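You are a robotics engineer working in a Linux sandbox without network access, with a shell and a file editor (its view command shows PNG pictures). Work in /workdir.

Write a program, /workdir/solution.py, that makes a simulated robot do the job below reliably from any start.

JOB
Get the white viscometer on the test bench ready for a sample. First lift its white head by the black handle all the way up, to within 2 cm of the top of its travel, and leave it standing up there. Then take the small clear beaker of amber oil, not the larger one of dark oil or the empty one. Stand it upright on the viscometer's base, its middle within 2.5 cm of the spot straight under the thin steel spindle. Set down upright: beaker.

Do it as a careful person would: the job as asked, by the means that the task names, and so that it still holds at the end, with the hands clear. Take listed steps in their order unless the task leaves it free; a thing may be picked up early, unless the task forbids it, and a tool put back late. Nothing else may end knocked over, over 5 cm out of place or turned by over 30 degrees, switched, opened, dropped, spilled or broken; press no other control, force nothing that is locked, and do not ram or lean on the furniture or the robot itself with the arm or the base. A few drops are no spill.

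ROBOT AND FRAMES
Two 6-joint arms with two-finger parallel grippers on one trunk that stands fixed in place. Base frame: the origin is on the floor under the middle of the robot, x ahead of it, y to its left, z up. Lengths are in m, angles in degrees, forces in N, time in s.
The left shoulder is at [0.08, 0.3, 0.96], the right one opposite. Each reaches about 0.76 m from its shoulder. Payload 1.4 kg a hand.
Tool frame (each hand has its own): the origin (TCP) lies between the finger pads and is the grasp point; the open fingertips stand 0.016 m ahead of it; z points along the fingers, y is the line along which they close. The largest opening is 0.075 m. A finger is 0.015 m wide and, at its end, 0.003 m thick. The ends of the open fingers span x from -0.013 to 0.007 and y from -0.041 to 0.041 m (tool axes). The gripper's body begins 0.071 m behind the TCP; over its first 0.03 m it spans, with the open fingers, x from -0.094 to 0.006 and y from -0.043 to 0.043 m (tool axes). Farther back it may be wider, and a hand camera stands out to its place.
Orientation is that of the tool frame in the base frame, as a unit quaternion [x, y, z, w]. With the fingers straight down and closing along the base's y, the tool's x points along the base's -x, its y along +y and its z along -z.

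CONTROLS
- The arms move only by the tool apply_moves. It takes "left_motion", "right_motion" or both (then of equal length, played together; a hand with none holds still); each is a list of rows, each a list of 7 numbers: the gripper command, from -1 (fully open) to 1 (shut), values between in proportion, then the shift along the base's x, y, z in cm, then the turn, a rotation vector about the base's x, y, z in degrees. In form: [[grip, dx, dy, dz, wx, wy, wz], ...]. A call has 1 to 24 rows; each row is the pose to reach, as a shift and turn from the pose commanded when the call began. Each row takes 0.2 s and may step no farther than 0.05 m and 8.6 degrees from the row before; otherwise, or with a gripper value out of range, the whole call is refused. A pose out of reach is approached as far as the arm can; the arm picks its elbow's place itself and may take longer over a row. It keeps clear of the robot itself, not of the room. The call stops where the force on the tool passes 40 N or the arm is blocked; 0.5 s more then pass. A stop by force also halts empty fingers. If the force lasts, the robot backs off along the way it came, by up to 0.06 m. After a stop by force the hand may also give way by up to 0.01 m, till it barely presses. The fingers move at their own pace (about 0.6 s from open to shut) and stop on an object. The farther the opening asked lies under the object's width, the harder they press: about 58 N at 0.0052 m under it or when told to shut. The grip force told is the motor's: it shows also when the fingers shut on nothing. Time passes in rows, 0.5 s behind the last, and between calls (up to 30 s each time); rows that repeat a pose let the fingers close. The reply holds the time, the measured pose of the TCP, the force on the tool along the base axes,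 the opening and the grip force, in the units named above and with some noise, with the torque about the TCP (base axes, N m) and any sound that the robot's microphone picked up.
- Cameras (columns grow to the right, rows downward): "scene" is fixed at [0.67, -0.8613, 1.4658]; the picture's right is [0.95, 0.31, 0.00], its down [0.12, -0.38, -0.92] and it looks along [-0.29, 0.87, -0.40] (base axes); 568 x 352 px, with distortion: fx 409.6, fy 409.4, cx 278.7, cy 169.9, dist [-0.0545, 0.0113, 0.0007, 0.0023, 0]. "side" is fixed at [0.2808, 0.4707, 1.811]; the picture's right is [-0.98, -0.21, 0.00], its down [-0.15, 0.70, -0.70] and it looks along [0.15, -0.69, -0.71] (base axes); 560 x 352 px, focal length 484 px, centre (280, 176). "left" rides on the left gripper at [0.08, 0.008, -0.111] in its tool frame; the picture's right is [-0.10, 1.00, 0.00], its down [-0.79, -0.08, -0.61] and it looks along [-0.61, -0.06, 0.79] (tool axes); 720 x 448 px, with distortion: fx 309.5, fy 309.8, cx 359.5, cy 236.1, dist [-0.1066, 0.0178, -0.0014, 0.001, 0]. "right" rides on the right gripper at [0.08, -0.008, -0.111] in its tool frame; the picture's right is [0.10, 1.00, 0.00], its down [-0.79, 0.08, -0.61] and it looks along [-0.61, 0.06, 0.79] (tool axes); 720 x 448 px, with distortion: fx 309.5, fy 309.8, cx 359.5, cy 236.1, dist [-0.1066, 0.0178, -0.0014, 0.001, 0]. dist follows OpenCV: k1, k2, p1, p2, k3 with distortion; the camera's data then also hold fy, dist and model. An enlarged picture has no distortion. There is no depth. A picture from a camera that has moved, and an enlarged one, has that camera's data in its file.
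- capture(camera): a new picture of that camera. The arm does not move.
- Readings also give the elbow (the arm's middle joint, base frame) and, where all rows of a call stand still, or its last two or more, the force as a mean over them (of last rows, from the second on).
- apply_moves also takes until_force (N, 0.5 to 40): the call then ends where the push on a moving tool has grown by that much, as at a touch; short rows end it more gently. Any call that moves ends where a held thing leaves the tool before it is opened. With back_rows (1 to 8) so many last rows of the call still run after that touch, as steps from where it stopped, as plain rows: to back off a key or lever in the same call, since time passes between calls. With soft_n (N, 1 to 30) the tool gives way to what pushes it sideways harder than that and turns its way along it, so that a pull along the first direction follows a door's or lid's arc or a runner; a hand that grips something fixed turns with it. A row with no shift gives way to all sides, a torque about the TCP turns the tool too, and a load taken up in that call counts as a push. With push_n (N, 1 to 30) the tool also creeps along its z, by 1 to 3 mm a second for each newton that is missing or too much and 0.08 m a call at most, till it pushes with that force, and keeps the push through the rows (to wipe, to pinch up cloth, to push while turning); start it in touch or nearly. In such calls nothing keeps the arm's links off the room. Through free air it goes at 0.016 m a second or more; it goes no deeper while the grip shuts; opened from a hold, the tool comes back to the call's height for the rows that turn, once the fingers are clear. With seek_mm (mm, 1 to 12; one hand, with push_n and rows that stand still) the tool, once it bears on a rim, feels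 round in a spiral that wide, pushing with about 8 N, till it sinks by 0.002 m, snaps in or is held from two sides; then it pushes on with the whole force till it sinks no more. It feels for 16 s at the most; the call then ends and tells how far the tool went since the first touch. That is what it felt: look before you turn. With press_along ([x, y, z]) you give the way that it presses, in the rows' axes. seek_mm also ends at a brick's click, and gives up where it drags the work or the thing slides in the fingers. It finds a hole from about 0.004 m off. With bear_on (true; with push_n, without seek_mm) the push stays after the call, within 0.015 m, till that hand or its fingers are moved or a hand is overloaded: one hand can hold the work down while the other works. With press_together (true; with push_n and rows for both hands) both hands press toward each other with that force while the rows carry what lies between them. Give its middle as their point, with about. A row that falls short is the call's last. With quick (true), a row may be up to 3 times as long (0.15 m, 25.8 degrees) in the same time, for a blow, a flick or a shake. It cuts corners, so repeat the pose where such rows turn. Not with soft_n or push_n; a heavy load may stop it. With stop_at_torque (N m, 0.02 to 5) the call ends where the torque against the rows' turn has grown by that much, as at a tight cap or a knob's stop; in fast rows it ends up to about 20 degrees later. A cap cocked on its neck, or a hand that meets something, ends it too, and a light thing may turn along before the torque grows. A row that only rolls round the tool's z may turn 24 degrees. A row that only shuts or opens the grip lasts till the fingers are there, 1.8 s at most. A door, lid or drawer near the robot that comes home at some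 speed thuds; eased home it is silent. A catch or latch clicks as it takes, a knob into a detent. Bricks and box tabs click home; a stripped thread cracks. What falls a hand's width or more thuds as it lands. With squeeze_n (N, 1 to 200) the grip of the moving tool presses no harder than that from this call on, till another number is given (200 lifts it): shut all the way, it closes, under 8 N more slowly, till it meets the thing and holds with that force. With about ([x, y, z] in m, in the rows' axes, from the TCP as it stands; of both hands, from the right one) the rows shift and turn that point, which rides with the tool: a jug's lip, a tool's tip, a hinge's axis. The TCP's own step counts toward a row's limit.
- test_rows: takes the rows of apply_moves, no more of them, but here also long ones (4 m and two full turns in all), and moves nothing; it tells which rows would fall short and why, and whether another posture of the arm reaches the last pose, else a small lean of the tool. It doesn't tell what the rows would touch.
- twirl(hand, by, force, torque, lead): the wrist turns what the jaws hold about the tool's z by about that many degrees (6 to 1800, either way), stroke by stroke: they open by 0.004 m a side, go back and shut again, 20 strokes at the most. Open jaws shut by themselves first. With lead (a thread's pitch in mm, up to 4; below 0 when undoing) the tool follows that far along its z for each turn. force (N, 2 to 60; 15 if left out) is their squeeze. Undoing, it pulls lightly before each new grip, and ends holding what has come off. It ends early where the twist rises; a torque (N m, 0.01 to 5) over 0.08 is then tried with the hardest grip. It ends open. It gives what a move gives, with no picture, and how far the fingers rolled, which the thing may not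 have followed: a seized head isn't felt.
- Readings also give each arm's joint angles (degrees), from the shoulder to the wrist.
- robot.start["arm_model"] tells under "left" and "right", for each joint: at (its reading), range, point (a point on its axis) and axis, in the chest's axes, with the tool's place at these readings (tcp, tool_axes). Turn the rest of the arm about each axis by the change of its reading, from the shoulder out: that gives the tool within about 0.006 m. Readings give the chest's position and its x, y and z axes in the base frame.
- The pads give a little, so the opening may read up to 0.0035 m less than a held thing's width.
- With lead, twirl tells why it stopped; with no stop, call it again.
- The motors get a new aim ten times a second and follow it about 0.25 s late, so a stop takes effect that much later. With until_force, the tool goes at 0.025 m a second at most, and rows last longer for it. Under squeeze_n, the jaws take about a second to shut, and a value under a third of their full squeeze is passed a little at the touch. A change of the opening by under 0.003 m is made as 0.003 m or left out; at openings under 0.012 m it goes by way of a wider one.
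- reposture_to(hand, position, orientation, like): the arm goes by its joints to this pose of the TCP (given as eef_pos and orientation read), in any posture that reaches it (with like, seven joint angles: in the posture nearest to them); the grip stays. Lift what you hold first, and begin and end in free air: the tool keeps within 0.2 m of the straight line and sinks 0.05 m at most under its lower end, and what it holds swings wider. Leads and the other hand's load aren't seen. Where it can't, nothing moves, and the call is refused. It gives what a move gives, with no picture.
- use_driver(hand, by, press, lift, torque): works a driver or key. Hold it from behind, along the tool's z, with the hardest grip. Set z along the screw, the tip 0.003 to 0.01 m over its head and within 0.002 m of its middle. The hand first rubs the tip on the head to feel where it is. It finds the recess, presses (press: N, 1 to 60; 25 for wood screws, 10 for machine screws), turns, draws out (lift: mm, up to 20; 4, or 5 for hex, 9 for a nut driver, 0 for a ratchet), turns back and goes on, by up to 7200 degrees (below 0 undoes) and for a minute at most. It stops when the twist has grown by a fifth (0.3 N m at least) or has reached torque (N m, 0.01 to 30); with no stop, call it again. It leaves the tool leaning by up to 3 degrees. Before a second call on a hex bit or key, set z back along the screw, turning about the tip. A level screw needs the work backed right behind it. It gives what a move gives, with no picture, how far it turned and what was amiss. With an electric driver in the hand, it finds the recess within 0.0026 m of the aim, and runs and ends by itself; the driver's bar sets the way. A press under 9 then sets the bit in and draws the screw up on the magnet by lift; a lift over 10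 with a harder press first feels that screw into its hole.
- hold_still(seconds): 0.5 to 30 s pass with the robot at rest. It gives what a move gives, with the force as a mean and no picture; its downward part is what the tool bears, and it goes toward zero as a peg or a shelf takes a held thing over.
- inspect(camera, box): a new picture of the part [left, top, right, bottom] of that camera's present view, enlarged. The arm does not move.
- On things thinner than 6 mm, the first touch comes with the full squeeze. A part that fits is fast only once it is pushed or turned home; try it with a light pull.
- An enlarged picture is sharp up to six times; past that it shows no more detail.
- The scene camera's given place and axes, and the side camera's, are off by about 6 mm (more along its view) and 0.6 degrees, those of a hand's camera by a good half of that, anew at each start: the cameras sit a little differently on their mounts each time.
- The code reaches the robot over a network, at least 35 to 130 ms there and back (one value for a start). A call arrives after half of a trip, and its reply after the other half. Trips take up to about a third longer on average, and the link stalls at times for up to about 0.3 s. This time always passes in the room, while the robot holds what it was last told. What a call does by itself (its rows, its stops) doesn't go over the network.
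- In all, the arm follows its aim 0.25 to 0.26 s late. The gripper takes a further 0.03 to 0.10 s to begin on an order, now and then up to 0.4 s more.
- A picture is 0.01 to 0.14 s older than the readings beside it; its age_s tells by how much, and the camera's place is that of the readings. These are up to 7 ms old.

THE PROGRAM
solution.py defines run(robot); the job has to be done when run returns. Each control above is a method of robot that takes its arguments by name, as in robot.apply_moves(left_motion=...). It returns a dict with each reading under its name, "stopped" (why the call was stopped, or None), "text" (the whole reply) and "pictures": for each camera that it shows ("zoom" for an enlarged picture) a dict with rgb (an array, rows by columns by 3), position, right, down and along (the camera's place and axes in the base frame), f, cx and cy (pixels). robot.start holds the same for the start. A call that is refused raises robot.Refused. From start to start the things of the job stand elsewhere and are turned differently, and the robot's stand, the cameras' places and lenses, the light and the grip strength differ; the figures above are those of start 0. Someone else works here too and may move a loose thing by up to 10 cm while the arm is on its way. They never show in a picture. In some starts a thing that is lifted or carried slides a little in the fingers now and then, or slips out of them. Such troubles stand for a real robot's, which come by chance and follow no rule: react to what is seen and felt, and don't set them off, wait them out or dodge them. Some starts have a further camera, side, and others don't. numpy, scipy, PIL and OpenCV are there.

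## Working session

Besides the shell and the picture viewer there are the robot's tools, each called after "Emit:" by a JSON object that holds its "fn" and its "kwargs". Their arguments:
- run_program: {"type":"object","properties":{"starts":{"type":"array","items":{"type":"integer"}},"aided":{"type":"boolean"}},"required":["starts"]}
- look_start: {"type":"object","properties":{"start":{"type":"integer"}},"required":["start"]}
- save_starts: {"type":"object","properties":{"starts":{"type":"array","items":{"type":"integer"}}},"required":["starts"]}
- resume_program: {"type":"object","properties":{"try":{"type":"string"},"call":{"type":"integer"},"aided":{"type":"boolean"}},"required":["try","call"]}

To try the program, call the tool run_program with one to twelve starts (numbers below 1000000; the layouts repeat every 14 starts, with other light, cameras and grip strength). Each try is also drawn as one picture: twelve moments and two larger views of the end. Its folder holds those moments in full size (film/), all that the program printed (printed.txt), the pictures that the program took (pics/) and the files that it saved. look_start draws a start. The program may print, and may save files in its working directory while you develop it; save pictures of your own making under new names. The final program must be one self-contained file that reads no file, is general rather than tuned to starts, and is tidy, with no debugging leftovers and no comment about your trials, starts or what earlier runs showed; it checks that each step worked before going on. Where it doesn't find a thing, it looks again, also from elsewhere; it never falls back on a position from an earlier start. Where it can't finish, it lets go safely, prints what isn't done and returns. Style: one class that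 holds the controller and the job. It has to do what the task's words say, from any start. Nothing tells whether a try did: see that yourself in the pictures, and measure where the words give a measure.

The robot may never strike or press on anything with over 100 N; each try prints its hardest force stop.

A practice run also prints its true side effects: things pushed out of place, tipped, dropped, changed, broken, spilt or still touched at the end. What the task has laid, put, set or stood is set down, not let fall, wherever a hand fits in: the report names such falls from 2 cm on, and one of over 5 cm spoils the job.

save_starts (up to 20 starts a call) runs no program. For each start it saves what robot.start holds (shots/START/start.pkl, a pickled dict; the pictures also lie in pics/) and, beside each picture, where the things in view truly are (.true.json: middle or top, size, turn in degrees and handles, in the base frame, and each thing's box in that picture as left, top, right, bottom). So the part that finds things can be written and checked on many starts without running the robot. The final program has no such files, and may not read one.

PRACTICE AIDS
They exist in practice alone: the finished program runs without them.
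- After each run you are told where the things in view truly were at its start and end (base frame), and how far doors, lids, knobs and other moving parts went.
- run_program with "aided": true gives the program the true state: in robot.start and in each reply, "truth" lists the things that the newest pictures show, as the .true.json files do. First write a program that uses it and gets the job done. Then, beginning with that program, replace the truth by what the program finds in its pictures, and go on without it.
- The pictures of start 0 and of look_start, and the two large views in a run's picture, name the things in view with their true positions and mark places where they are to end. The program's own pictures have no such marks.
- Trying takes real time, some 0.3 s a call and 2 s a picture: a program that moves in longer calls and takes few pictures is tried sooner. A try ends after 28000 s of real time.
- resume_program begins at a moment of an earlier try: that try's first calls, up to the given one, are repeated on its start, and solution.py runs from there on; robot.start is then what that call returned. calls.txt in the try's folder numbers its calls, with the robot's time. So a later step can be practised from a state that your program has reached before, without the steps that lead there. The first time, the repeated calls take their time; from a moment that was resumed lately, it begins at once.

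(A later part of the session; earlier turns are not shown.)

View /workdir/runs/019_start2009/film.png

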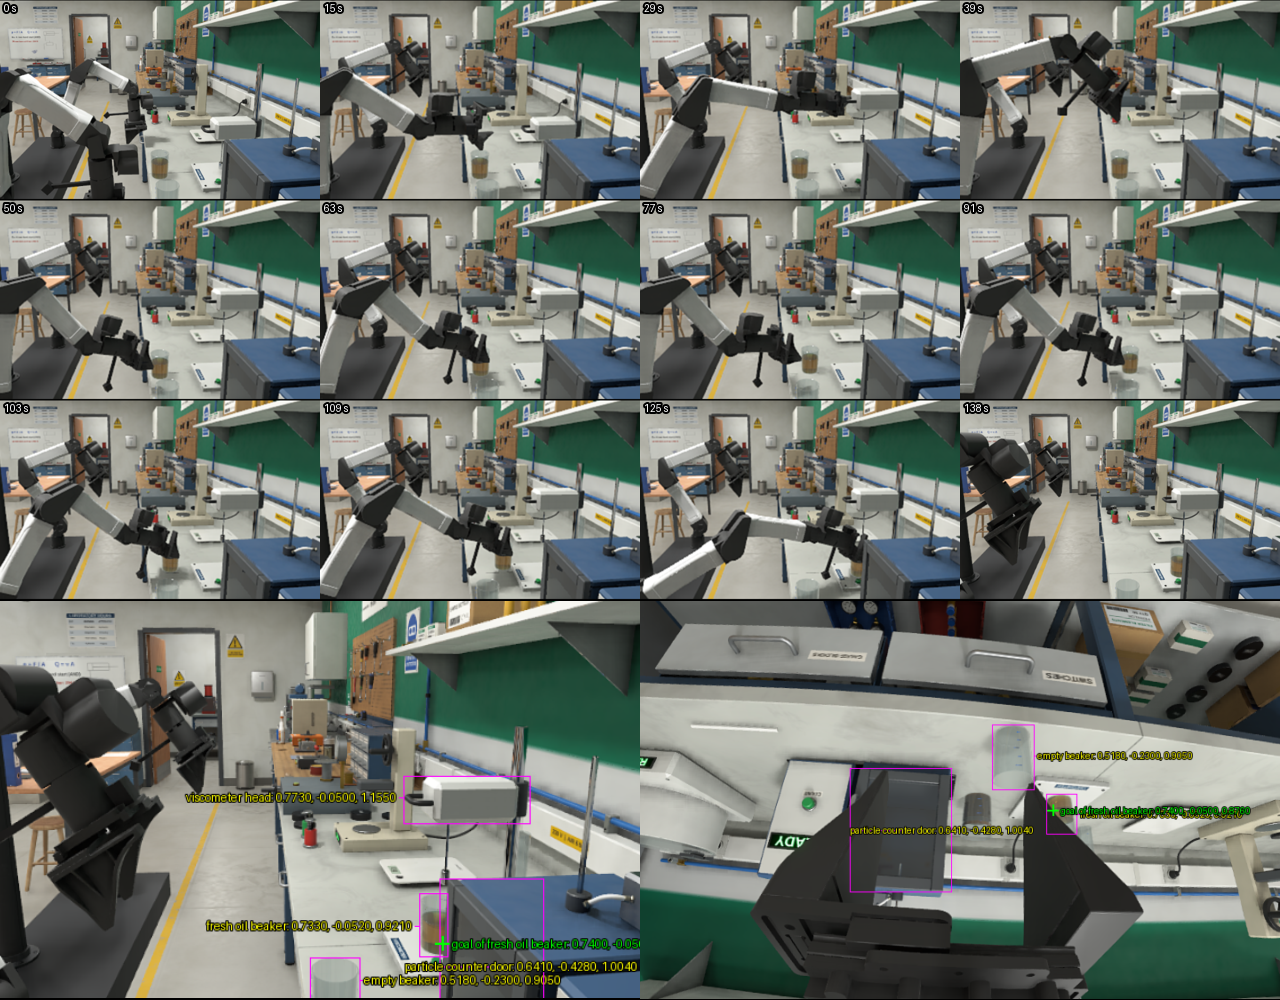

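Emit:
{"fn": "run_program", "kwargs": {"starts": [2012,2013,3001,3002,3003,3004,3005,3006,3007,3008,3009,3010], "aided": false}}

```text
start 2012: the program ran to its end; ended at 118 s after 80 calls; force stops 0; side effects: none; picture: runs/020_start2012/film.png
truly, at the start (base frame, m): viscometer head middle [0.773, -0.05, 1.05], slid to 0.105 (shut 0.0, open 0.105); fresh oil beaker middle [0.617, -0.05, 0.905], turned 89.0 degrees; viscometer pad top [0.74, -0.05, 0.876], turned 90.0 degrees; empty beaker middle [0.587, -0.23, 0.905], turned -90.0 degrees; particle counter door middle [0.641, -0.428, 1.004], turned to 0.0 degrees (shut 0.0, open 110.0); switches drawer middle [0.68, -0.255, 0.682], slid to 0.0 (shut 0.0, open 0.384); bench scale tare button middle [0.754, 0.295, 0.879], slid to -0.0 (shut 0.0, open 0.002); spring cartridge middle [0.56, 0.62, 0.887], turned -90.0 degrees; viscometer button middle [0.71, -0.115, 0.884], slid to -0.0 (shut 0.0, open 0.005); red cartridge plunger middle [0.56, 0.62, 0.931], slid to -0.0 (shut 0.0, open 0.026); viscometer spindle middle [0.74, -0.05, 0.919], turned to 0.0 degrees (shut 0.0, open 360.0); aluminium test block middle [0.618, -0.607, 0.676], turned -85.0 degrees; bench scale middle [0.84, 0.35, 0.869], turned -90.0 degrees
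truly, at the end (base frame, m): viscometer head middle [0.773, -0.05, 1.155], slid to 0.0 (shut 0.0, open 0.105); fresh oil beaker middle [0.738, -0.046, 0.921], turned 67.0 degrees; viscometer pad top [0.74, -0.05, 0.876], turned 90.0 degrees; empty beaker middle [0.587, -0.23, 0.905], turned -90.0 degrees; particle counter door middle [0.641, -0.428, 1.004], turned to 0.0 degrees (shut 0.0, open 110.0)
truly, parts that move: viscometer head slides from 0 (shut) to 105 (open) mm: 105 at the start, 0 to 105 on the way, 0 at the end; particle counter door turns from 0 (shut) to 110 (open) degrees: 0 at the start, 0 to 0 on the way, 0 at the end; switches drawer slides from 0 (shut) to 384 (open) mm: 0 at the start, 0 to 0 on the way, 0 at the end; bench scale tare button slides from 0 (shut) to 2 (open) mm: -0 at the start, -0 to -0 on the way, -0 at the end; viscometer button slides from 0 (shut) to 5 (open) mm: -0 at the start, -0 to -0 on the way, -0 at the end; red cartridge plunger slides from 0 (shut) to 26 (open) mm: -0 at the start, -0 to -0 on the way, -0 at the end; viscometer spindle turns from 0 (shut) to 360 (open) degrees: 0 at the start, 0 to 0 on the way, 0 at the end; sipper probe slides from 0 (shut) to 155 (open) mm: 0 at the start, 0 to 0 on the way, 0 at the end
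Letting go to try again: stopped in row 3 (right hand): the held thing left the tool; the commanded pose is now the measured one.
Done: the head is up and the beaker stands under the spindle.

start 2013: the program ran to its end; ended at 65 s after 43 calls; force stops 0; side effects: none; picture: runs/020_start2013/film.png
truly, at the start (base frame, m): viscometer head middle [0.673, 0.05, 1.05], slid to 0.105 (shut 0.0, open 0.105); fresh oil beaker middle [0.463, 0.312, 0.905], turned -112.0 degrees; viscometer pad top [0.64, 0.05, 0.876], turned 90.0 degrees; particle counter door middle [0.541, -0.328, 1.004], turned to 0.0 degrees (shut 0.0, open 110.0); empty beaker middle [0.46, -0.058, 0.905], turned -90.0 degrees; aluminium test block middle [0.518, -0.507, 0.676], turned -85.0 degrees; switches drawer middle [0.58, -0.155, 0.682], slid to 0.0 (shut 0.0, open 0.384); stirring rod middle [0.45, -0.65, 0.864], turned -90.0 degrees; viscometer button middle [0.61, -0.015, 0.884], slid to -0.0 (shut 0.0, open 0.005); viscometer spindle middle [0.64, 0.05, 0.919], turned to 0.0 degrees (shut 0.0, open 360.0); sipper probe middle [0.64, -0.325, 1.17], slid to 0.0 (shut 0.0, open 0.155); spring cartridge middle [0.46, 0.72, 0.887], turned -90.0 degrees; red cartridge plunger middle [0.46, 0.72, 0.931], slid to -0.0 (shut 0.0, open 0.026)
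truly, at the end (base frame, m): viscometer head middle [0.673, 0.05, 1.05], slid to 0.105 (shut 0.0, open 0.105); fresh oil beaker middle [0.463, 0.312, 0.905], turned -112.0 degrees; viscometer pad top [0.64, 0.05, 0.876], turned 90.0 degrees; particle counter door middle [0.541, -0.328, 1.004], turned to 0.0 degrees (shut 0.0, open 110.0); particle counter button middle [0.541, -0.512, 0.97], slid to -0.0 (shut 0.0, open 0.005); sipper probe middle [0.64, -0.325, 1.17], slid to 0.0 (shut 0.0, open 0.155); empty beaker middle [0.46, -0.058, 0.905], turned -90.0 degrees; bench scale tare button middle [0.654, 0.395, 0.879], slid to -0.0 (shut 0.0, open 0.002); stirring rod middle [0.45, -0.65, 0.864], turned -90.0 degrees; red cartridge plunger middle [0.46, 0.72, 0.931], slid to -0.0 (shut 0.0, open 0.026)
truly, parts that move: viscometer head slides from 0 (shut) to 105 (open) mm: 105 at the start, 105 to 105 on the way, 105 at the end; particle counter door turns from 0 (shut) to 110 (open) degrees: 0 at the start, 0 to 0 on the way, 0 at the end; switches drawer slides from 0 (shut) to 384 (open) mm: 0 at the start, 0 to 0 on the way, 0 at the end; viscometer button slides from 0 (shut) to 5 (open) mm: -0 at the start, -0 to -0 on the way, -0 at the end; viscometer spindle turns from 0 (shut) to 360 (open) degrees: 0 at the start, 0 to 0 on the way, 0 at the end; sipper probe slides from 0 (shut) to 155 (open) mm: 0 at the start, 0 to 0 on the way, 0 at the end; red cartridge plunger slides from 0 (shut) to 26 (open) mm: -0 at the start, -0 to -0 on the way, -0 at the end; particle counter button slides from 0 (shut) to 5 (open) mm: -0 at the start, -0 to -0 on the way, -0 at the end
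Stopped: the handle was not found.
Not done: raise the head; stand the beaker under the spindle.

start 3001: the program ran to its end; ended at 82 s after 61 calls; force stops 0; side effects: none; picture: runs/020_start3001/film.png
truly, at the start (base frame, m): viscometer head middle [0.673, 0.05, 1.05], slid to 0.105 (shut 0.0, open 0.105); fresh oil beaker middle [0.434, 0.219, 0.905], turned -124.0 degrees; viscometer pad top [0.64, 0.05, 0.876], turned 90.0 degrees; empty beaker middle [0.46, -0.096, 0.905], turned -90.0 degrees; particle counter door middle [0.541, -0.328, 1.004], turned to 0.0 degrees (shut 0.0, open 110.0); particle counter button middle [0.541, -0.512, 0.97], slid to -0.0 (shut 0.0, open 0.005); aluminium test block middle [0.518, -0.507, 0.676], turned -85.0 degrees; switches drawer middle [0.58, -0.155, 0.682], slid to 0.0 (shut 0.0, open 0.384); stirring rod middle [0.45, -0.65, 0.864], turned -90.0 degrees; viscometer button middle [0.61, -0.015, 0.884], slid to -0.0 (shut 0.0, open 0.005); viscometer spindle middle [0.64, 0.05, 0.919], turned to 0.0 degrees (shut 0.0, open 360.0); sipper probe middle [0.64, -0.325, 1.17], slid to 0.0 (shut 0.0, open 0.155)
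truly, at the end (base frame, m): viscometer head middle [0.673, 0.05, 1.155], slid to 0.0 (shut 0.0, open 0.105); fresh oil beaker middle [0.64, 0.046, 0.921], turned -122.0 degrees; viscometer pad top [0.64, 0.05, 0.876], turned 90.0 degrees; particle counter door middle [0.541, -0.328, 1.004], turned to 0.0 degrees (shut 0.0, open 110.0); particle counter button middle [0.541, -0.512, 0.97], slid to -0.0 (shut 0.0, open 0.005); empty beaker middle [0.46, -0.096, 0.905], turned -90.0 degrees; sipper probe middle [0.64, -0.325, 1.17], slid to 0.0 (shut 0.0, open 0.155); stirring rod middle [0.45, -0.65, 0.864], turned -90.0 degrees
truly, parts that move: viscometer head slides from 0 (shut) to 105 (open) mm: 105 at the start, 0 to 105 on the way, 0 at the end; particle counter door turns from 0 (shut) to 110 (open) degrees: 0 at the start, 0 to 0 on the way, 0 at the end; particle counter button slides from 0 (shut) to 5 (open) mm: -0 at the start, -0 to -0 on the way, -0 at the end; switches drawer slides from 0 (shut) to 384 (open) mm: 0 at the start, 0 to 0 on the way, 0 at the end; viscometer button slides from 0 (shut) to 5 (open) mm: -0 at the start, -0 to -0 on the way, -0 at the end; viscometer spindle turns from 0 (shut) to 360 (open) degrees: 0 at the start, 0 to 0 on the way, 0 at the end; sipper probe slides from 0 (shut) to 155 (open) mm: 0 at the start, 0 to 0 on the way, 0 at the end; bench scale tare button slides from 0 (shut) to 2 (open) mm: -0 at the start, -0 to -0 on the way, -0 at the end
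Done: the head is up and the beaker stands under the spindle.

start 3002: the program ran to its end; ended at 95 s after 57 calls; force stops 0; side effects: none; picture: runs/020_start3002/film.png
truly, at the start (base frame, m): viscometer head middle [0.773, -0.05, 1.05], slid to 0.105 (shut 0.0, open 0.105); fresh oil beaker middle [0.52, 0.044, 0.905], turned 89.0 degrees; viscometer pad top [0.74, -0.05, 0.876], turned 90.0 degrees; empty beaker middle [0.608, -0.23, 0.905], turned -90.0 degrees; particle counter door middle [0.641, -0.428, 1.004], turned to 0.0 degrees (shut 0.0, open 110.0); pressure switch middle [0.636, -0.221, 0.668], turned 148.0 degrees; switches drawer middle [0.68, -0.255, 0.682], slid to 0.0 (shut 0.0, open 0.384); bench scale tare button middle [0.754, 0.295, 0.879], slid to -0.0 (shut 0.0, open 0.002); spring cartridge middle [0.56, 0.62, 0.887], turned -90.0 degrees; red cartridge plunger middle [0.56, 0.62, 0.931], slid to -0.0 (shut 0.0, open 0.026); viscometer button middle [0.71, -0.115, 0.884], slid to -0.0 (shut 0.0, open 0.005); particle counter button middle [0.641, -0.612, 0.97], slid to -0.0 (shut 0.0, open 0.005); viscometer spindle middle [0.74, -0.05, 0.919], turned to 0.0 degrees (shut 0.0, open 360.0); aluminium test block middle [0.618, -0.607, 0.676], turned -85.0 degrees; bench scale middle [0.84, 0.35, 0.869], turned -90.0 degrees; spring cartridge middle [0.56, 0.72, 0.887], turned -90.0 degrees
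truly, at the end (base frame, m): viscometer head middle [0.773, -0.05, 1.155], slid to 0.0 (shut 0.0, open 0.105); fresh oil beaker middle [0.732, -0.049, 0.921], turned 69.0 degrees; viscometer pad top [0.74, -0.05, 0.876], turned 90.0 degrees; particle counter door middle [0.641, -0.428, 1.004], turned to 0.0 degrees (shut 0.0, open 110.0); empty beaker middle [0.608, -0.23, 0.905], turned -90.0 degrees
truly, parts that move: viscometer head slides from 0 (shut) to 105 (open) mm: 105 at the start, 0 to 105 on the way, 0 at the end; particle counter door turns from 0 (shut) to 110 (open) degrees: 0 at the start, 0 to 0 on the way, 0 at the end; switches drawer slides from 0 (shut) to 384 (open) mm: 0 at the start, 0 to 0 on the way, 0 at the end; bench scale tare button slides from 0 (shut) to 2 (open) mm: -0 at the start, -0 to -0 on the way, -0 at the end; red cartridge plunger slides from 0 (shut) to 26 (open) mm: -0 at the start, -0 to -0 on the way, -0 at the end; viscometer button slides from 0 (shut) to 5 (open) mm: -0 at the start, -0 to -0 on the way, -0 at the end; particle counter button slides from 0 (shut) to 5 (open) mm: -0 at the start, -0 to -0 on the way, -0 at the end; viscometer spindle turns from 0 (shut) to 360 (open) degrees: 0 at the start, 0 to 0 on the way, 0 at the end
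Done: the head is up and the beaker stands under the spindle.

start 3003: the program ran to its end; ended at 96 s after 58 calls; force stops 0; side effects: none; picture: runs/020_start3003/film.png
truly, at the start (base frame, m): viscometer head middle [0.773, -0.05, 1.05], slid to 0.105 (shut 0.0, open 0.105); fresh oil beaker middle [0.519, -0.016, 0.905], turned 135.0 degrees; viscometer pad top [0.74, -0.05, 0.876], turned 90.0 degrees; empty beaker middle [0.518, -0.23, 0.905], turned -90.0 degrees; spring cartridge middle [0.56, 0.62, 0.887], turned -90.0 degrees; red cartridge plunger middle [0.56, 0.62, 0.931], slid to -0.0 (shut 0.0, open 0.026); particle counter door middle [0.641, -0.428, 1.004], turned to 0.0 degrees (shut 0.0, open 110.0); pressure switch middle [0.637, -0.29, 0.668], turned -150.0 degrees; pressure switch middle [0.636, -0.221, 0.668], turned 148.0 degrees; switches drawer middle [0.68, -0.255, 0.682], slid to 0.0 (shut 0.0, open 0.384); viscometer button middle [0.71, -0.115, 0.884], slid to -0.0 (shut 0.0, open 0.005)
truly, at the end (base frame, m): viscometer head middle [0.773, -0.05, 1.155], slid to 0.0 (shut 0.0, open 0.105); fresh oil beaker middle [0.733, -0.048, 0.921], turned 120.0 degrees; viscometer pad top [0.74, -0.05, 0.876], turned 90.0 degrees; empty beaker middle [0.518, -0.23, 0.905], turned -90.0 degrees; particle counter door middle [0.641, -0.428, 1.004], turned to 0.0 degrees (shut 0.0, open 110.0)
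truly, parts that move: viscometer head slides from 0 (shut) to 105 (open) mm: 105 at the start, 0 to 105 on the way, 0 at the end; red cartridge plunger slides from 0 (shut) to 26 (open) mm: -0 at the start, -0 to -0 on the way, -0 at the end; particle counter door turns from 0 (shut) to 110 (open) degrees: 0 at the start, 0 to 0 on the way, 0 at the end; switches drawer slides from 0 (shut) to 384 (open) mm: 0 at the start, 0 to 0 on the way, 0 at the end; viscometer button slides from 0 (shut) to 5 (open) mm: -0 at the start, -0 to -0 on the way, -0 at the end; viscometer spindle turns from 0 (shut) to 360 (open) degrees: 0 at the start, 0 to 0 on the way, 0 at the end; sipper probe slides from 0 (shut) to 155 (open) mm: 0 at the start, 0 to 0 on the way, 0 at the end; bench scale tare button slides from 0 (shut) to 2 (open) mm: -0 at the start, -0 to -0 on the way, -0 at the end
Done: the head is up and the beaker stands under the spindle.

start 3004: the program ran to its end; ended at 94 s after 59 calls; force stops 0; side effects: none; picture: runs/020_start3004/film.png
truly, at the start (base frame, m): viscometer head middle [0.773, -0.05, 1.05], slid to 0.105 (shut 0.0, open 0.105); fresh oil beaker middle [0.561, 0.041, 0.905], turned 174.0 degrees; viscometer pad top [0.74, -0.05, 0.876], turned 90.0 degrees; empty beaker middle [0.56, -0.258, 0.905], turned -90.0 degrees; particle counter door middle [0.641, -0.428, 1.004], turned to 0.0 degrees (shut 0.0, open 110.0); pressure switch middle [0.637, -0.29, 0.668], turned -150.0 degrees; pressure switch middle [0.636, -0.221, 0.668], turned 148.0 degrees; switches drawer middle [0.68, -0.255, 0.682], slid to 0.0 (shut 0.0, open 0.384); bench scale tare button middle [0.754, 0.295, 0.879], slid to -0.0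 (shut 0.0, open 0.002); spring cartridge middle [0.56, 0.62, 0.887], turned -90.0 degrees; red cartridge plunger middle [0.56, 0.62, 0.931], slid to -0.0 (shut 0.0, open 0.026); viscometer button middle [0.71, -0.115, 0.884], slid to -0.0 (shut 0.0, open 0.005); particle counter button middle [0.641, -0.612, 0.97], slid to -0.0 (shut 0.0, open 0.005); viscometer spindle middle [0.74, -0.05, 0.919], turned to 0.0 degrees (shut 0.0, open 360.0); aluminium test block middle [0.618, -0.607, 0.676], turned -85.0 degrees; used oil beaker middle [0.84, -0.278, 0.915], turned -90.0 degrees
truly, at the end (base frame, m): viscometer head middle [0.773, -0.05, 1.155], slid to 0.0 (shut 0.0, open 0.105); fresh oil beaker middle [0.737, -0.046, 0.921], turned 152.0 degrees; viscometer pad top [0.74, -0.05, 0.876], turned 90.0 degrees; empty beaker middle [0.56, -0.258, 0.905], turned -90.0 degrees; particle counter door middle [0.641, -0.428, 1.004], turned to 0.0 degrees (shut 0.0, open 110.0)
truly, parts that move: viscometer head slides from 0 (shut) to 105 (open) mm: 105 at the start, 0 to 105 on the way, 0 at the end; particle counter door turns from 0 (shut) to 110 (open) degrees: 0 at the start, 0 to 0 on the way, 0 at the end; switches drawer slides from 0 (shut) to 384 (open) mm: 0 at the start, 0 to 0 on the way, 0 at the end; bench scale tare button slides from 0 (shut) to 2 (open) mm: -0 at the start, -0 to -0 on the way, -0 at the end; red cartridge plunger slides from 0 (shut) to 26 (open) mm: -0 at the start, -0 to -0 on the way, -0 at the end; viscometer button slides from 0 (shut) to 5 (open) mm: -0 at the start, -0 to -0 on the way, -0 at the end; particle counter button slides from 0 (shut) to 5 (open) mm: -0 at the start, -0 to -0 on the way, -0 at the end;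 viscometer spindle turns from 0 (shut) to 360 (open) degrees: 0 at the start, 0 to 0 on the way, 0 at the end
Done: the head is up and the beaker stands under the spindle.

start 3005: the program ran to its end; ended at 97 s after 60 calls; force stops 0; side effects: none; picture: runs/020_start3005/film.png
truly, at the start (base frame, m): viscometer head middle [0.773, -0.05, 1.05], slid to 0.105 (shut 0.0, open 0.105); fresh oil beaker middle [0.581, 0.101, 0.905], turned -34.0 degrees; viscometer pad top [0.74, -0.05, 0.876], turned 90.0 degrees; empty beaker middle [0.511, -0.23, 0.905], turned -90.0 degrees; spring cartridge middle [0.56, 0.62, 0.887], turned -90.0 degrees; bench scale tare button middle [0.754, 0.295, 0.879], slid to -0.0 (shut 0.0, open 0.002); red cartridge plunger middle [0.56, 0.62, 0.931], slid to -0.0 (shut 0.0, open 0.026); particle counter door middle [0.641, -0.428, 1.004], turned to 0.0 degrees (shut 0.0, open 110.0); pressure switch middle [0.637, -0.29, 0.668], turned -150.0 degrees; pressure switch middle [0.636, -0.221, 0.668], turned 148.0 degrees; switches drawer middle [0.68, -0.255, 0.682], slid to 0.0 (shut 0.0, open 0.384); bench scale middle [0.84, 0.35, 0.869], turned -90.0 degrees; viscometer button middle [0.71, -0.115, 0.884], slid to -0.0 (shut 0.0, open 0.005); spring cartridge middle [0.56, 0.72, 0.887], turned -90.0 degrees; green cartridge plunger middle [0.56, 0.72, 0.931], slid to -0.0 (shut 0.0, open 0.026)
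truly, at the end (base frame, m): viscometer head middle [0.773, -0.05, 1.155], slid to 0.0 (shut 0.0, open 0.105); fresh oil beaker middle [0.734, -0.049, 0.921], turned -55.0 degrees; viscometer pad top [0.74, -0.05, 0.876], turned 90.0 degrees; empty beaker middle [0.511, -0.23, 0.905], turned -90.0 degrees; particle counter door middle [0.641, -0.428, 1.004], turned to 0.0 degrees (shut 0.0, open 110.0)
truly, parts that move: viscometer head slides from 0 (shut) to 105 (open) mm: 105 at the start, 0 to 105 on the way, 0 at the end; bench scale tare button slides from 0 (shut) to 2 (open) mm: -0 at the start, -0 to -0 on the way, -0 at the end; red cartridge plunger slides from 0 (shut) to 26 (open) mm: -0 at the start, -0 to -0 on the way, -0 at the end; particle counter door turns from 0 (shut) to 110 (open) degrees: 0 at the start, 0 to 0 on the way, 0 at the end; switches drawer slides from 0 (shut) to 384 (open) mm: 0 at the start, 0 to 0 on the way, 0 at the end; viscometer button slides from 0 (shut) to 5 (open) mm: -0 at the start, -0 to -0 on the way, -0 at the end; green cartridge plunger slides from 0 (shut) to 26 (open) mm: -0 at the start, -0 to -0 on the way, -0 at the end; viscometer spindle turns from 0 (shut) to 360 (open) degrees: 0 at the start, 0 to 0 on the way, 0 at the end
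Done: the head is up and the beaker stands under the spindle.

start 3006: the program ran to its end; ended at 94 s after 59 calls; force stops 0; side effects: none; picture: runs/020_start3006/film.png
truly, at the start (base frame, m): viscometer head middle [0.773, -0.05, 1.05], slid to 0.105 (shut 0.0, open 0.105); fresh oil beaker middle [0.617, -0.05, 0.905], turned 89.0 degrees; viscometer pad top [0.74, -0.05, 0.876], turned 90.0 degrees; empty beaker middle [0.587, -0.23, 0.905], turned -90.0 degrees; particle counter door middle [0.641, -0.428, 1.004], turned to 0.0 degrees (shut 0.0, open 110.0); switches drawer middle [0.68, -0.255, 0.682], slid to 0.0 (shut 0.0, open 0.384); bench scale tare button middle [0.754, 0.295, 0.879], slid to -0.0 (shut 0.0, open 0.002); spring cartridge middle [0.56, 0.62, 0.887], turned -90.0 degrees; viscometer button middle [0.71, -0.115, 0.884], slid to -0.0 (shut 0.0, open 0.005); red cartridge plunger middle [0.56, 0.62, 0.931], slid to -0.0 (shut 0.0, open 0.026); viscometer spindle middle [0.74, -0.05, 0.919], turned to 0.0 degrees (shut 0.0, open 360.0); aluminium test block middle [0.618, -0.607, 0.676], turned -85.0 degrees; bench scale middle [0.84, 0.35, 0.869], turned -90.0 degrees
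truly, at the end (base frame, m): viscometer head middle [0.773, -0.05, 1.155], slid to 0.0 (shut 0.0, open 0.105); fresh oil beaker middle [0.739, -0.047, 0.921], turned 77.0 degrees; viscometer pad top [0.74, -0.05, 0.876], turned 90.0 degrees; empty beaker middle [0.587, -0.23, 0.905], turned -90.0 degrees; particle counter door middle [0.641, -0.428, 1.004], turned to 0.0 degrees (shut 0.0, open 110.0)
truly, parts that move: viscometer head slides from 0 (shut) to 105 (open) mm: 105 at the start, 0 to 105 on the way, 0 at the end; particle counter door turns from 0 (shut) to 110 (open) degrees: 0 at the start, 0 to 0 on the way, 0 at the end; switches drawer slides from 0 (shut) to 384 (open) mm: 0 at the start, 0 to 0 on the way, 0 at the end; bench scale tare button slides from 0 (shut) to 2 (open) mm: -0 at the start, -0 to -0 on the way, -0 at the end; viscometer button slides from 0 (shut) to 5 (open) mm: -0 at the start, -0 to -0 on the way, -0 at the end; red cartridge plunger slides from 0 (shut) to 26 (open) mm: -0 at the start, -0 to -0 on the way, -0 at the end; viscometer spindle turns from 0 (shut) to 360 (open) degrees: 0 at the start, 0 to 0 on the way, 0 at the end; sipper probe slides from 0 (shut) to 155 (open) mm: 0 at the start, 0 to 0 on the way, 0 at the end
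Done: the head is up and the beaker stands under the spindle.

start 3007: the program ran to its end; ended at 99 s after 68 calls; force stops 0; side effects: none; picture: runs/020_start3007/film.png
truly, at the start (base frame, m): viscometer head middle [0.673, 0.05, 1.05], slid to 0.105 (shut 0.0, open 0.105); fresh oil beaker middle [0.463, 0.312, 0.905], turned -112.0 degrees; viscometer pad top [0.64, 0.05, 0.876], turned 90.0 degrees; particle counter door middle [0.541, -0.328, 1.004], turned to 0.0 degrees (shut 0.0, open 110.0); empty beaker middle [0.46, -0.058, 0.905], turned -90.0 degrees; aluminium test block middle [0.518, -0.507, 0.676], turned -85.0 degrees; switches drawer middle [0.58, -0.155, 0.682], slid to 0.0 (shut 0.0, open 0.384); stirring rod middle [0.45, -0.65, 0.864], turned -90.0 degrees; viscometer button middle [0.61, -0.015, 0.884], slid to -0.0 (shut 0.0, open 0.005); viscometer spindle middle [0.64, 0.05, 0.919], turned to 0.0 degrees (shut 0.0, open 360.0); sipper probe middle [0.64, -0.325, 1.17], slid to 0.0 (shut 0.0, open 0.155); spring cartridge middle [0.46, 0.72, 0.887], turned -90.0 degrees; red cartridge plunger middle [0.46, 0.72, 0.931], slid to -0.0 (shut 0.0, open 0.026)
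truly, at the end (base frame, m): viscometer head middle [0.673, 0.05, 1.155], slid to 0.0 (shut 0.0, open 0.105); fresh oil beaker middle [0.64, 0.047, 0.921], turned -126.0 degrees; viscometer pad top [0.64, 0.05, 0.876], turned 90.0 degrees; particle counter door middle [0.541, -0.328, 1.004], turned to 0.0 degrees (shut 0.0, open 110.0); particle counter button middle [0.541, -0.512, 0.97], slid to -0.0 (shut 0.0, open 0.005); sipper probe middle [0.64, -0.325, 1.17], slid to 0.0 (shut 0.0, open 0.155); empty beaker middle [0.46, -0.058, 0.905], turned -90.0 degrees; stirring rod middle [0.45, -0.65, 0.864], turned -90.0 degrees; bench scale tare button middle [0.654, 0.395, 0.879], slid to -0.0 (shut 0.0, open 0.002)
truly, parts that move: viscometer head slides from 0 (shut) to 105 (open) mm: 105 at the start, 0 to 105 on the way, 0 at the end; particle counter door turns from 0 (shut) to 110 (open) degrees: 0 at the start, 0 to 0 on the way, 0 at the end; switches drawer slides from 0 (shut) to 384 (open) mm: 0 at the start, 0 to 0 on the way, 0 at the end; viscometer button slides from 0 (shut) to 5 (open) mm: -0 at the start, -0 to -0 on the way, -0 at the end; viscometer spindle turns from 0 (shut) to 360 (open) degrees: 0 at the start, 0 to 0 on the way, 0 at the end; sipper probe slides from 0 (shut) to 155 (open) mm: 0 at the start, 0 to 0 on the way, 0 at the end; red cartridge plunger slides from 0 (shut) to 26 (open) mm: -0 at the start, -0 to -0 on the way, -0 at the end; particle counter button slides from 0 (shut) to 5 (open) mm: -0 at the start, -0 to -0 on the way, -0 at the end
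Done: the head is up and the beaker stands under the spindle.

start 3008: the program ran to its end; ended at 115 s after 86 calls; force stops 0; side effects: none; picture: runs/020_start3008/film.png
truly, at the start (base frame, m): viscometer head middle [0.773, 0.05, 1.05], slid to 0.105 (shut 0.0, open 0.105); fresh oil beaker middle [0.568, 0.031, 0.905], turned -28.0 degrees; viscometer pad top [0.74, 0.05, 0.876], turned 90.0 degrees; empty beaker middle [0.518, -0.13, 0.905], turned -90.0 degrees; particle counter door middle [0.641, -0.328, 1.004], turned to 0.0 degrees (shut 0.0, open 110.0); pressure switch middle [0.637, -0.19, 0.668], turned -150.0 degrees; bench scale tare button middle [0.754, 0.395, 0.879], slid to -0.0 (shut 0.0, open 0.002); aluminium test block middle [0.618, -0.507, 0.676], turned -85.0 degrees; switches drawer middle [0.68, -0.155, 0.682], slid to 0.0 (shut 0.0, open 0.384); stirring rod middle [0.55, -0.65, 0.864], turned -90.0 degrees; viscometer spindle middle [0.74, 0.05, 0.919], turned to 0.0 degrees (shut 0.0, open 360.0); viscometer button middle [0.71, -0.015, 0.884], slid to -0.0 (shut 0.0, open 0.005); used oil beaker middle [0.798, -0.15, 0.915], turned -90.0 degrees; spring cartridge middle [0.56, 0.72, 0.887], turned -90.0 degrees; sipper probe middle [0.74, -0.325, 1.17], slid to 0.0 (shut 0.0, open 0.155); red cartridge plunger middle [0.56, 0.72, 0.931], slid to -0.0 (shut 0.0, open 0.026)
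truly, at the end (base frame, m): viscometer head middle [0.773, 0.05, 1.155], slid to 0.0 (shut 0.0, open 0.105); fresh oil beaker middle [0.727, 0.048, 0.921], turned -12.0 degrees; viscometer pad top [0.74, 0.05, 0.876], turned 90.0 degrees; empty beaker middle [0.518, -0.13, 0.905], turned -90.0 degrees; particle counter door middle [0.641, -0.328, 1.004], turned to 0.0 degrees (shut 0.0, open 110.0); particle counter button middle [0.641, -0.512, 0.97], slid to -0.0 (shut 0.0, open 0.005)
truly, parts that move: viscometer head slides from 0 (shut) to 105 (open) mm: 105 at the start, 0 to 105 on the way, 0 at the end; particle counter door turns from 0 (shut) to 110 (open) degrees: 0 at the start, 0 to 0 on the way, 0 at the end; bench scale tare button slides from 0 (shut) to 2 (open) mm: -0 at the start, -0 to -0 on the way, -0 at the end; switches drawer slides from 0 (shut) to 384 (open) mm: 0 at the start, 0 to 0 on the way, 0 at the end; viscometer spindle turns from 0 (shut) to 360 (open) degrees: 0 at the start, 0 to 0 on the way, 0 at the end; viscometer button slides from 0 (shut) to 5 (open) mm: -0 at the start, -0 to -0 on the way, -0 at the end; sipper probe slides from 0 (shut) to 155 (open) mm: 0 at the start, 0 to 0 on the way, 0 at the end; red cartridge plunger slides from 0 (shut) to 26 (open) mm: -0 at the start, -0 to -0 on the way, -0 at the end
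Letting go to try again: the beaker has slid down in the fingers.
Done: the head is up and the beaker stands under the spindle.

start 3009: the program ran to its end; ended at 135 s after 92 calls; force stops 0; side effects: none; picture: runs/020_start3009/film.png
truly, at the start (base frame, m): viscometer head middle [0.773, -0.05, 1.05], slid to 0.105 (shut 0.0, open 0.105); fresh oil beaker middle [0.516, 0.122, 0.905], turned 61.0 degrees; viscometer pad top [0.74, -0.05, 0.876], turned 90.0 degrees; empty beaker middle [0.56, -0.182, 0.905], turned -90.0 degrees; particle counter door middle [0.641, -0.428, 1.004], turned to 0.0 degrees (shut 0.0, open 110.0); switches drawer middle [0.68, -0.255, 0.682], slid to 0.0 (shut 0.0, open 0.384); spring cartridge middle [0.56, 0.62, 0.887], turned -90.0 degrees; viscometer button middle [0.71, -0.115, 0.884], slid to -0.0 (shut 0.0, open 0.005); red cartridge plunger middle [0.56, 0.62, 0.931], slid to -0.0 (shut 0.0, open 0.026); particle counter button middle [0.641, -0.612, 0.97], slid to -0.0 (shut 0.0, open 0.005); viscometer spindle middle [0.74, -0.05, 0.919], turned to 0.0 degrees (shut 0.0, open 360.0); aluminium test block middle [0.618, -0.607, 0.676], turned -85.0 degrees; bench scale middle [0.84, 0.35, 0.869], turned -90.0 degrees
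truly, at the end (base frame, m): viscometer head middle [0.773, -0.05, 1.155], slid to 0.0 (shut 0.0, open 0.105); fresh oil beaker middle [0.741, -0.046, 0.921], turned 34.0 degrees; viscometer pad top [0.74, -0.05, 0.876], turned 90.0 degrees; empty beaker middle [0.56, -0.182, 0.905], turned -90.0 degrees; particle counter door middle [0.641, -0.428, 1.004], turned to 0.0 degrees (shut 0.0, open 110.0); red cartridge plunger middle [0.56, 0.62, 0.931], slid to -0.0 (shut 0.0, open 0.026)
truly, parts that move: viscometer head slides from 0 (shut) to 105 (open) mm: 105 at the start, 0 to 105 on the way, 0 at the end; particle counter door turns from 0 (shut) to 110 (open) degrees: 0 at the start, 0 to 0 on the way, 0 at the end; switches drawer slides from 0 (shut) to 384 (open) mm: 0 at the start, 0 to 0 on the way, 0 at the end; viscometer button slides from 0 (shut) to 5 (open) mm: -0 at the start, -0 to -0 on the way, -0 at the end; red cartridge plunger slides from 0 (shut) to 26 (open) mm: -0 at the start, -0 to -0 on the way, -0 at the end; particle counter button slides from 0 (shut) to 5 (open) mm: -0 at the start, -0 to -0 on the way, -0 at the end; viscometer spindle turns from 0 (shut) to 360 (open) degrees: 0 at the start, 0 to 0 on the way, 0 at the end; sipper probe slides from 0 (shut) to 155 (open) mm: 0 at the start, 0 to 0 on the way, 0 at the end
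Letting go to try again: the beaker has slid down in the fingers.
Done: the head is up and the beaker stands under the spindle.

start 3010: the program ran to its end; ended at 87 s after 60 calls; force stops 0; side effects: none; picture: runs/020_start3010/film.png
truly, at the start (base frame, m): viscometer head middle [0.623, -0.2, 1.05], slid to 0.105 (shut 0.0, open 0.105); fresh oil beaker middle [0.502, -0.032, 0.905], turned -28.0 degrees; viscometer pad top [0.59, -0.2, 0.876], turned 90.0 degrees; red cartridge plunger middle [0.41, 0.47, 0.931], slid to -0.0 (shut 0.0, open 0.026); spring cartridge middle [0.41, 0.47, 0.887], turned -90.0 degrees; empty beaker middle [0.41, -0.331, 0.905], turned -90.0 degrees; particle counter door middle [0.491, -0.578, 1.004], turned to 0.0 degrees (shut 0.0, open 110.0); green cartridge plunger middle [0.41, 0.57, 0.931], slid to -0.0 (shut 0.0, open 0.026); spring cartridge middle [0.41, 0.57, 0.887], turned -90.0 degrees; spring tester crosshead middle [0.61, 0.5, 1.041], slid to 0.0 (shut 0.0, open 0.06); bench scale tare button middle [0.604, 0.145, 0.879], slid to -0.0 (shut 0.0, open 0.002); sipper probe middle [0.59, -0.575, 1.17], slid to 0.0 (shut 0.0, open 0.155); viscometer button middle [0.56, -0.265, 0.884], slid to -0.0 (shut 0.0, open 0.005); particle counter button middle [0.491, -0.762, 0.97], slid to -0.0 (shut 0.0, open 0.005); spring tester handwheel middle [0.645, 0.495, 1.155], turned to 0.0 degrees (shut 0.0, open 1080.0); bench scale middle [0.69, 0.2, 0.869], turned -90.0 degrees
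truly, at the end (base frame, m): viscometer head middle [0.623, -0.2, 1.155], slid to 0.0 (shut 0.0, open 0.105); fresh oil beaker middle [0.594, -0.199, 0.921], turned -52.0 degrees; viscometer pad top [0.59, -0.2, 0.876], turned 90.0 degrees; empty beaker middle [0.41, -0.331, 0.905], turned -90.0 degrees; red cartridge plunger middle [0.41, 0.47, 0.931], slid to -0.0 (shut 0.0, open 0.026); spring cartridge middle [0.41, 0.47, 0.887], turned -90.0 degrees; green cartridge plunger middle [0.41, 0.57, 0.931], slid to -0.0 (shut 0.0, open 0.026); particle counter door middle [0.491, -0.578, 1.004], turned to 0.0 degrees (shut 0.0, open 110.0); viscometer spindle middle [0.59, -0.2, 1.024], turned to 0.0 degrees (shut 0.0, open 360.0); spring cartridge middle [0.41, 0.57, 0.887], turned -90.0 degrees; viscometer button middle [0.56, -0.265, 0.884], slid to -0.0 (shut 0.0, open 0.005); spring tester crosshead middle [0.61, 0.5, 1.041], slid to 0.0 (shut 0.0, open 0.06); sipper probe middle [0.59, -0.575, 1.17], slid to 0.0 (shut 0.0, open 0.155); spring tester handwheel middle [0.645, 0.495, 1.155], turned to 0.0 degrees (shut 0.0, open 1080.0); bench scale tare button middle [0.604, 0.145, 0.879], slid to -0.0 (shut 0.0, open 0.002)
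truly, parts that move: viscometer head slides from 0 (shut) to 105 (open) mm: 105 at the start, 0 to 105 on the way, 0 at the end; red cartridge plunger slides from 0 (shut) to 26 (open) mm: -0 at the start, -0 to -0 on the way, -0 at the end; particle counter door turns from 0 (shut) to 110 (open) degrees: 0 at the start, 0 to 0 on the way, 0 at the end; green cartridge plunger slides from 0 (shut) to 26 (open) mm: -0 at the start, -0 to -0 on the way, -0 at the end; spring tester crosshead slides from 0 (shut) to 60 (open) mm: 0 at the start, 0 to 0 on the way, 0 at the end; bench scale tare button slides from 0 (shut) to 2 (open) mm: -0 at the start, -0 to -0 on the way, -0 at the end; sipper probe slides from 0 (shut) to 155 (open) mm: 0 at the start, 0 to 0 on the way, 0 at the end; viscometer button slides from 0 (shut) to 5 (open) mm: -0 at the start, -0 to -0 on the way, -0 at the end
Done: the head is up and the beaker stands under the spindle.
```

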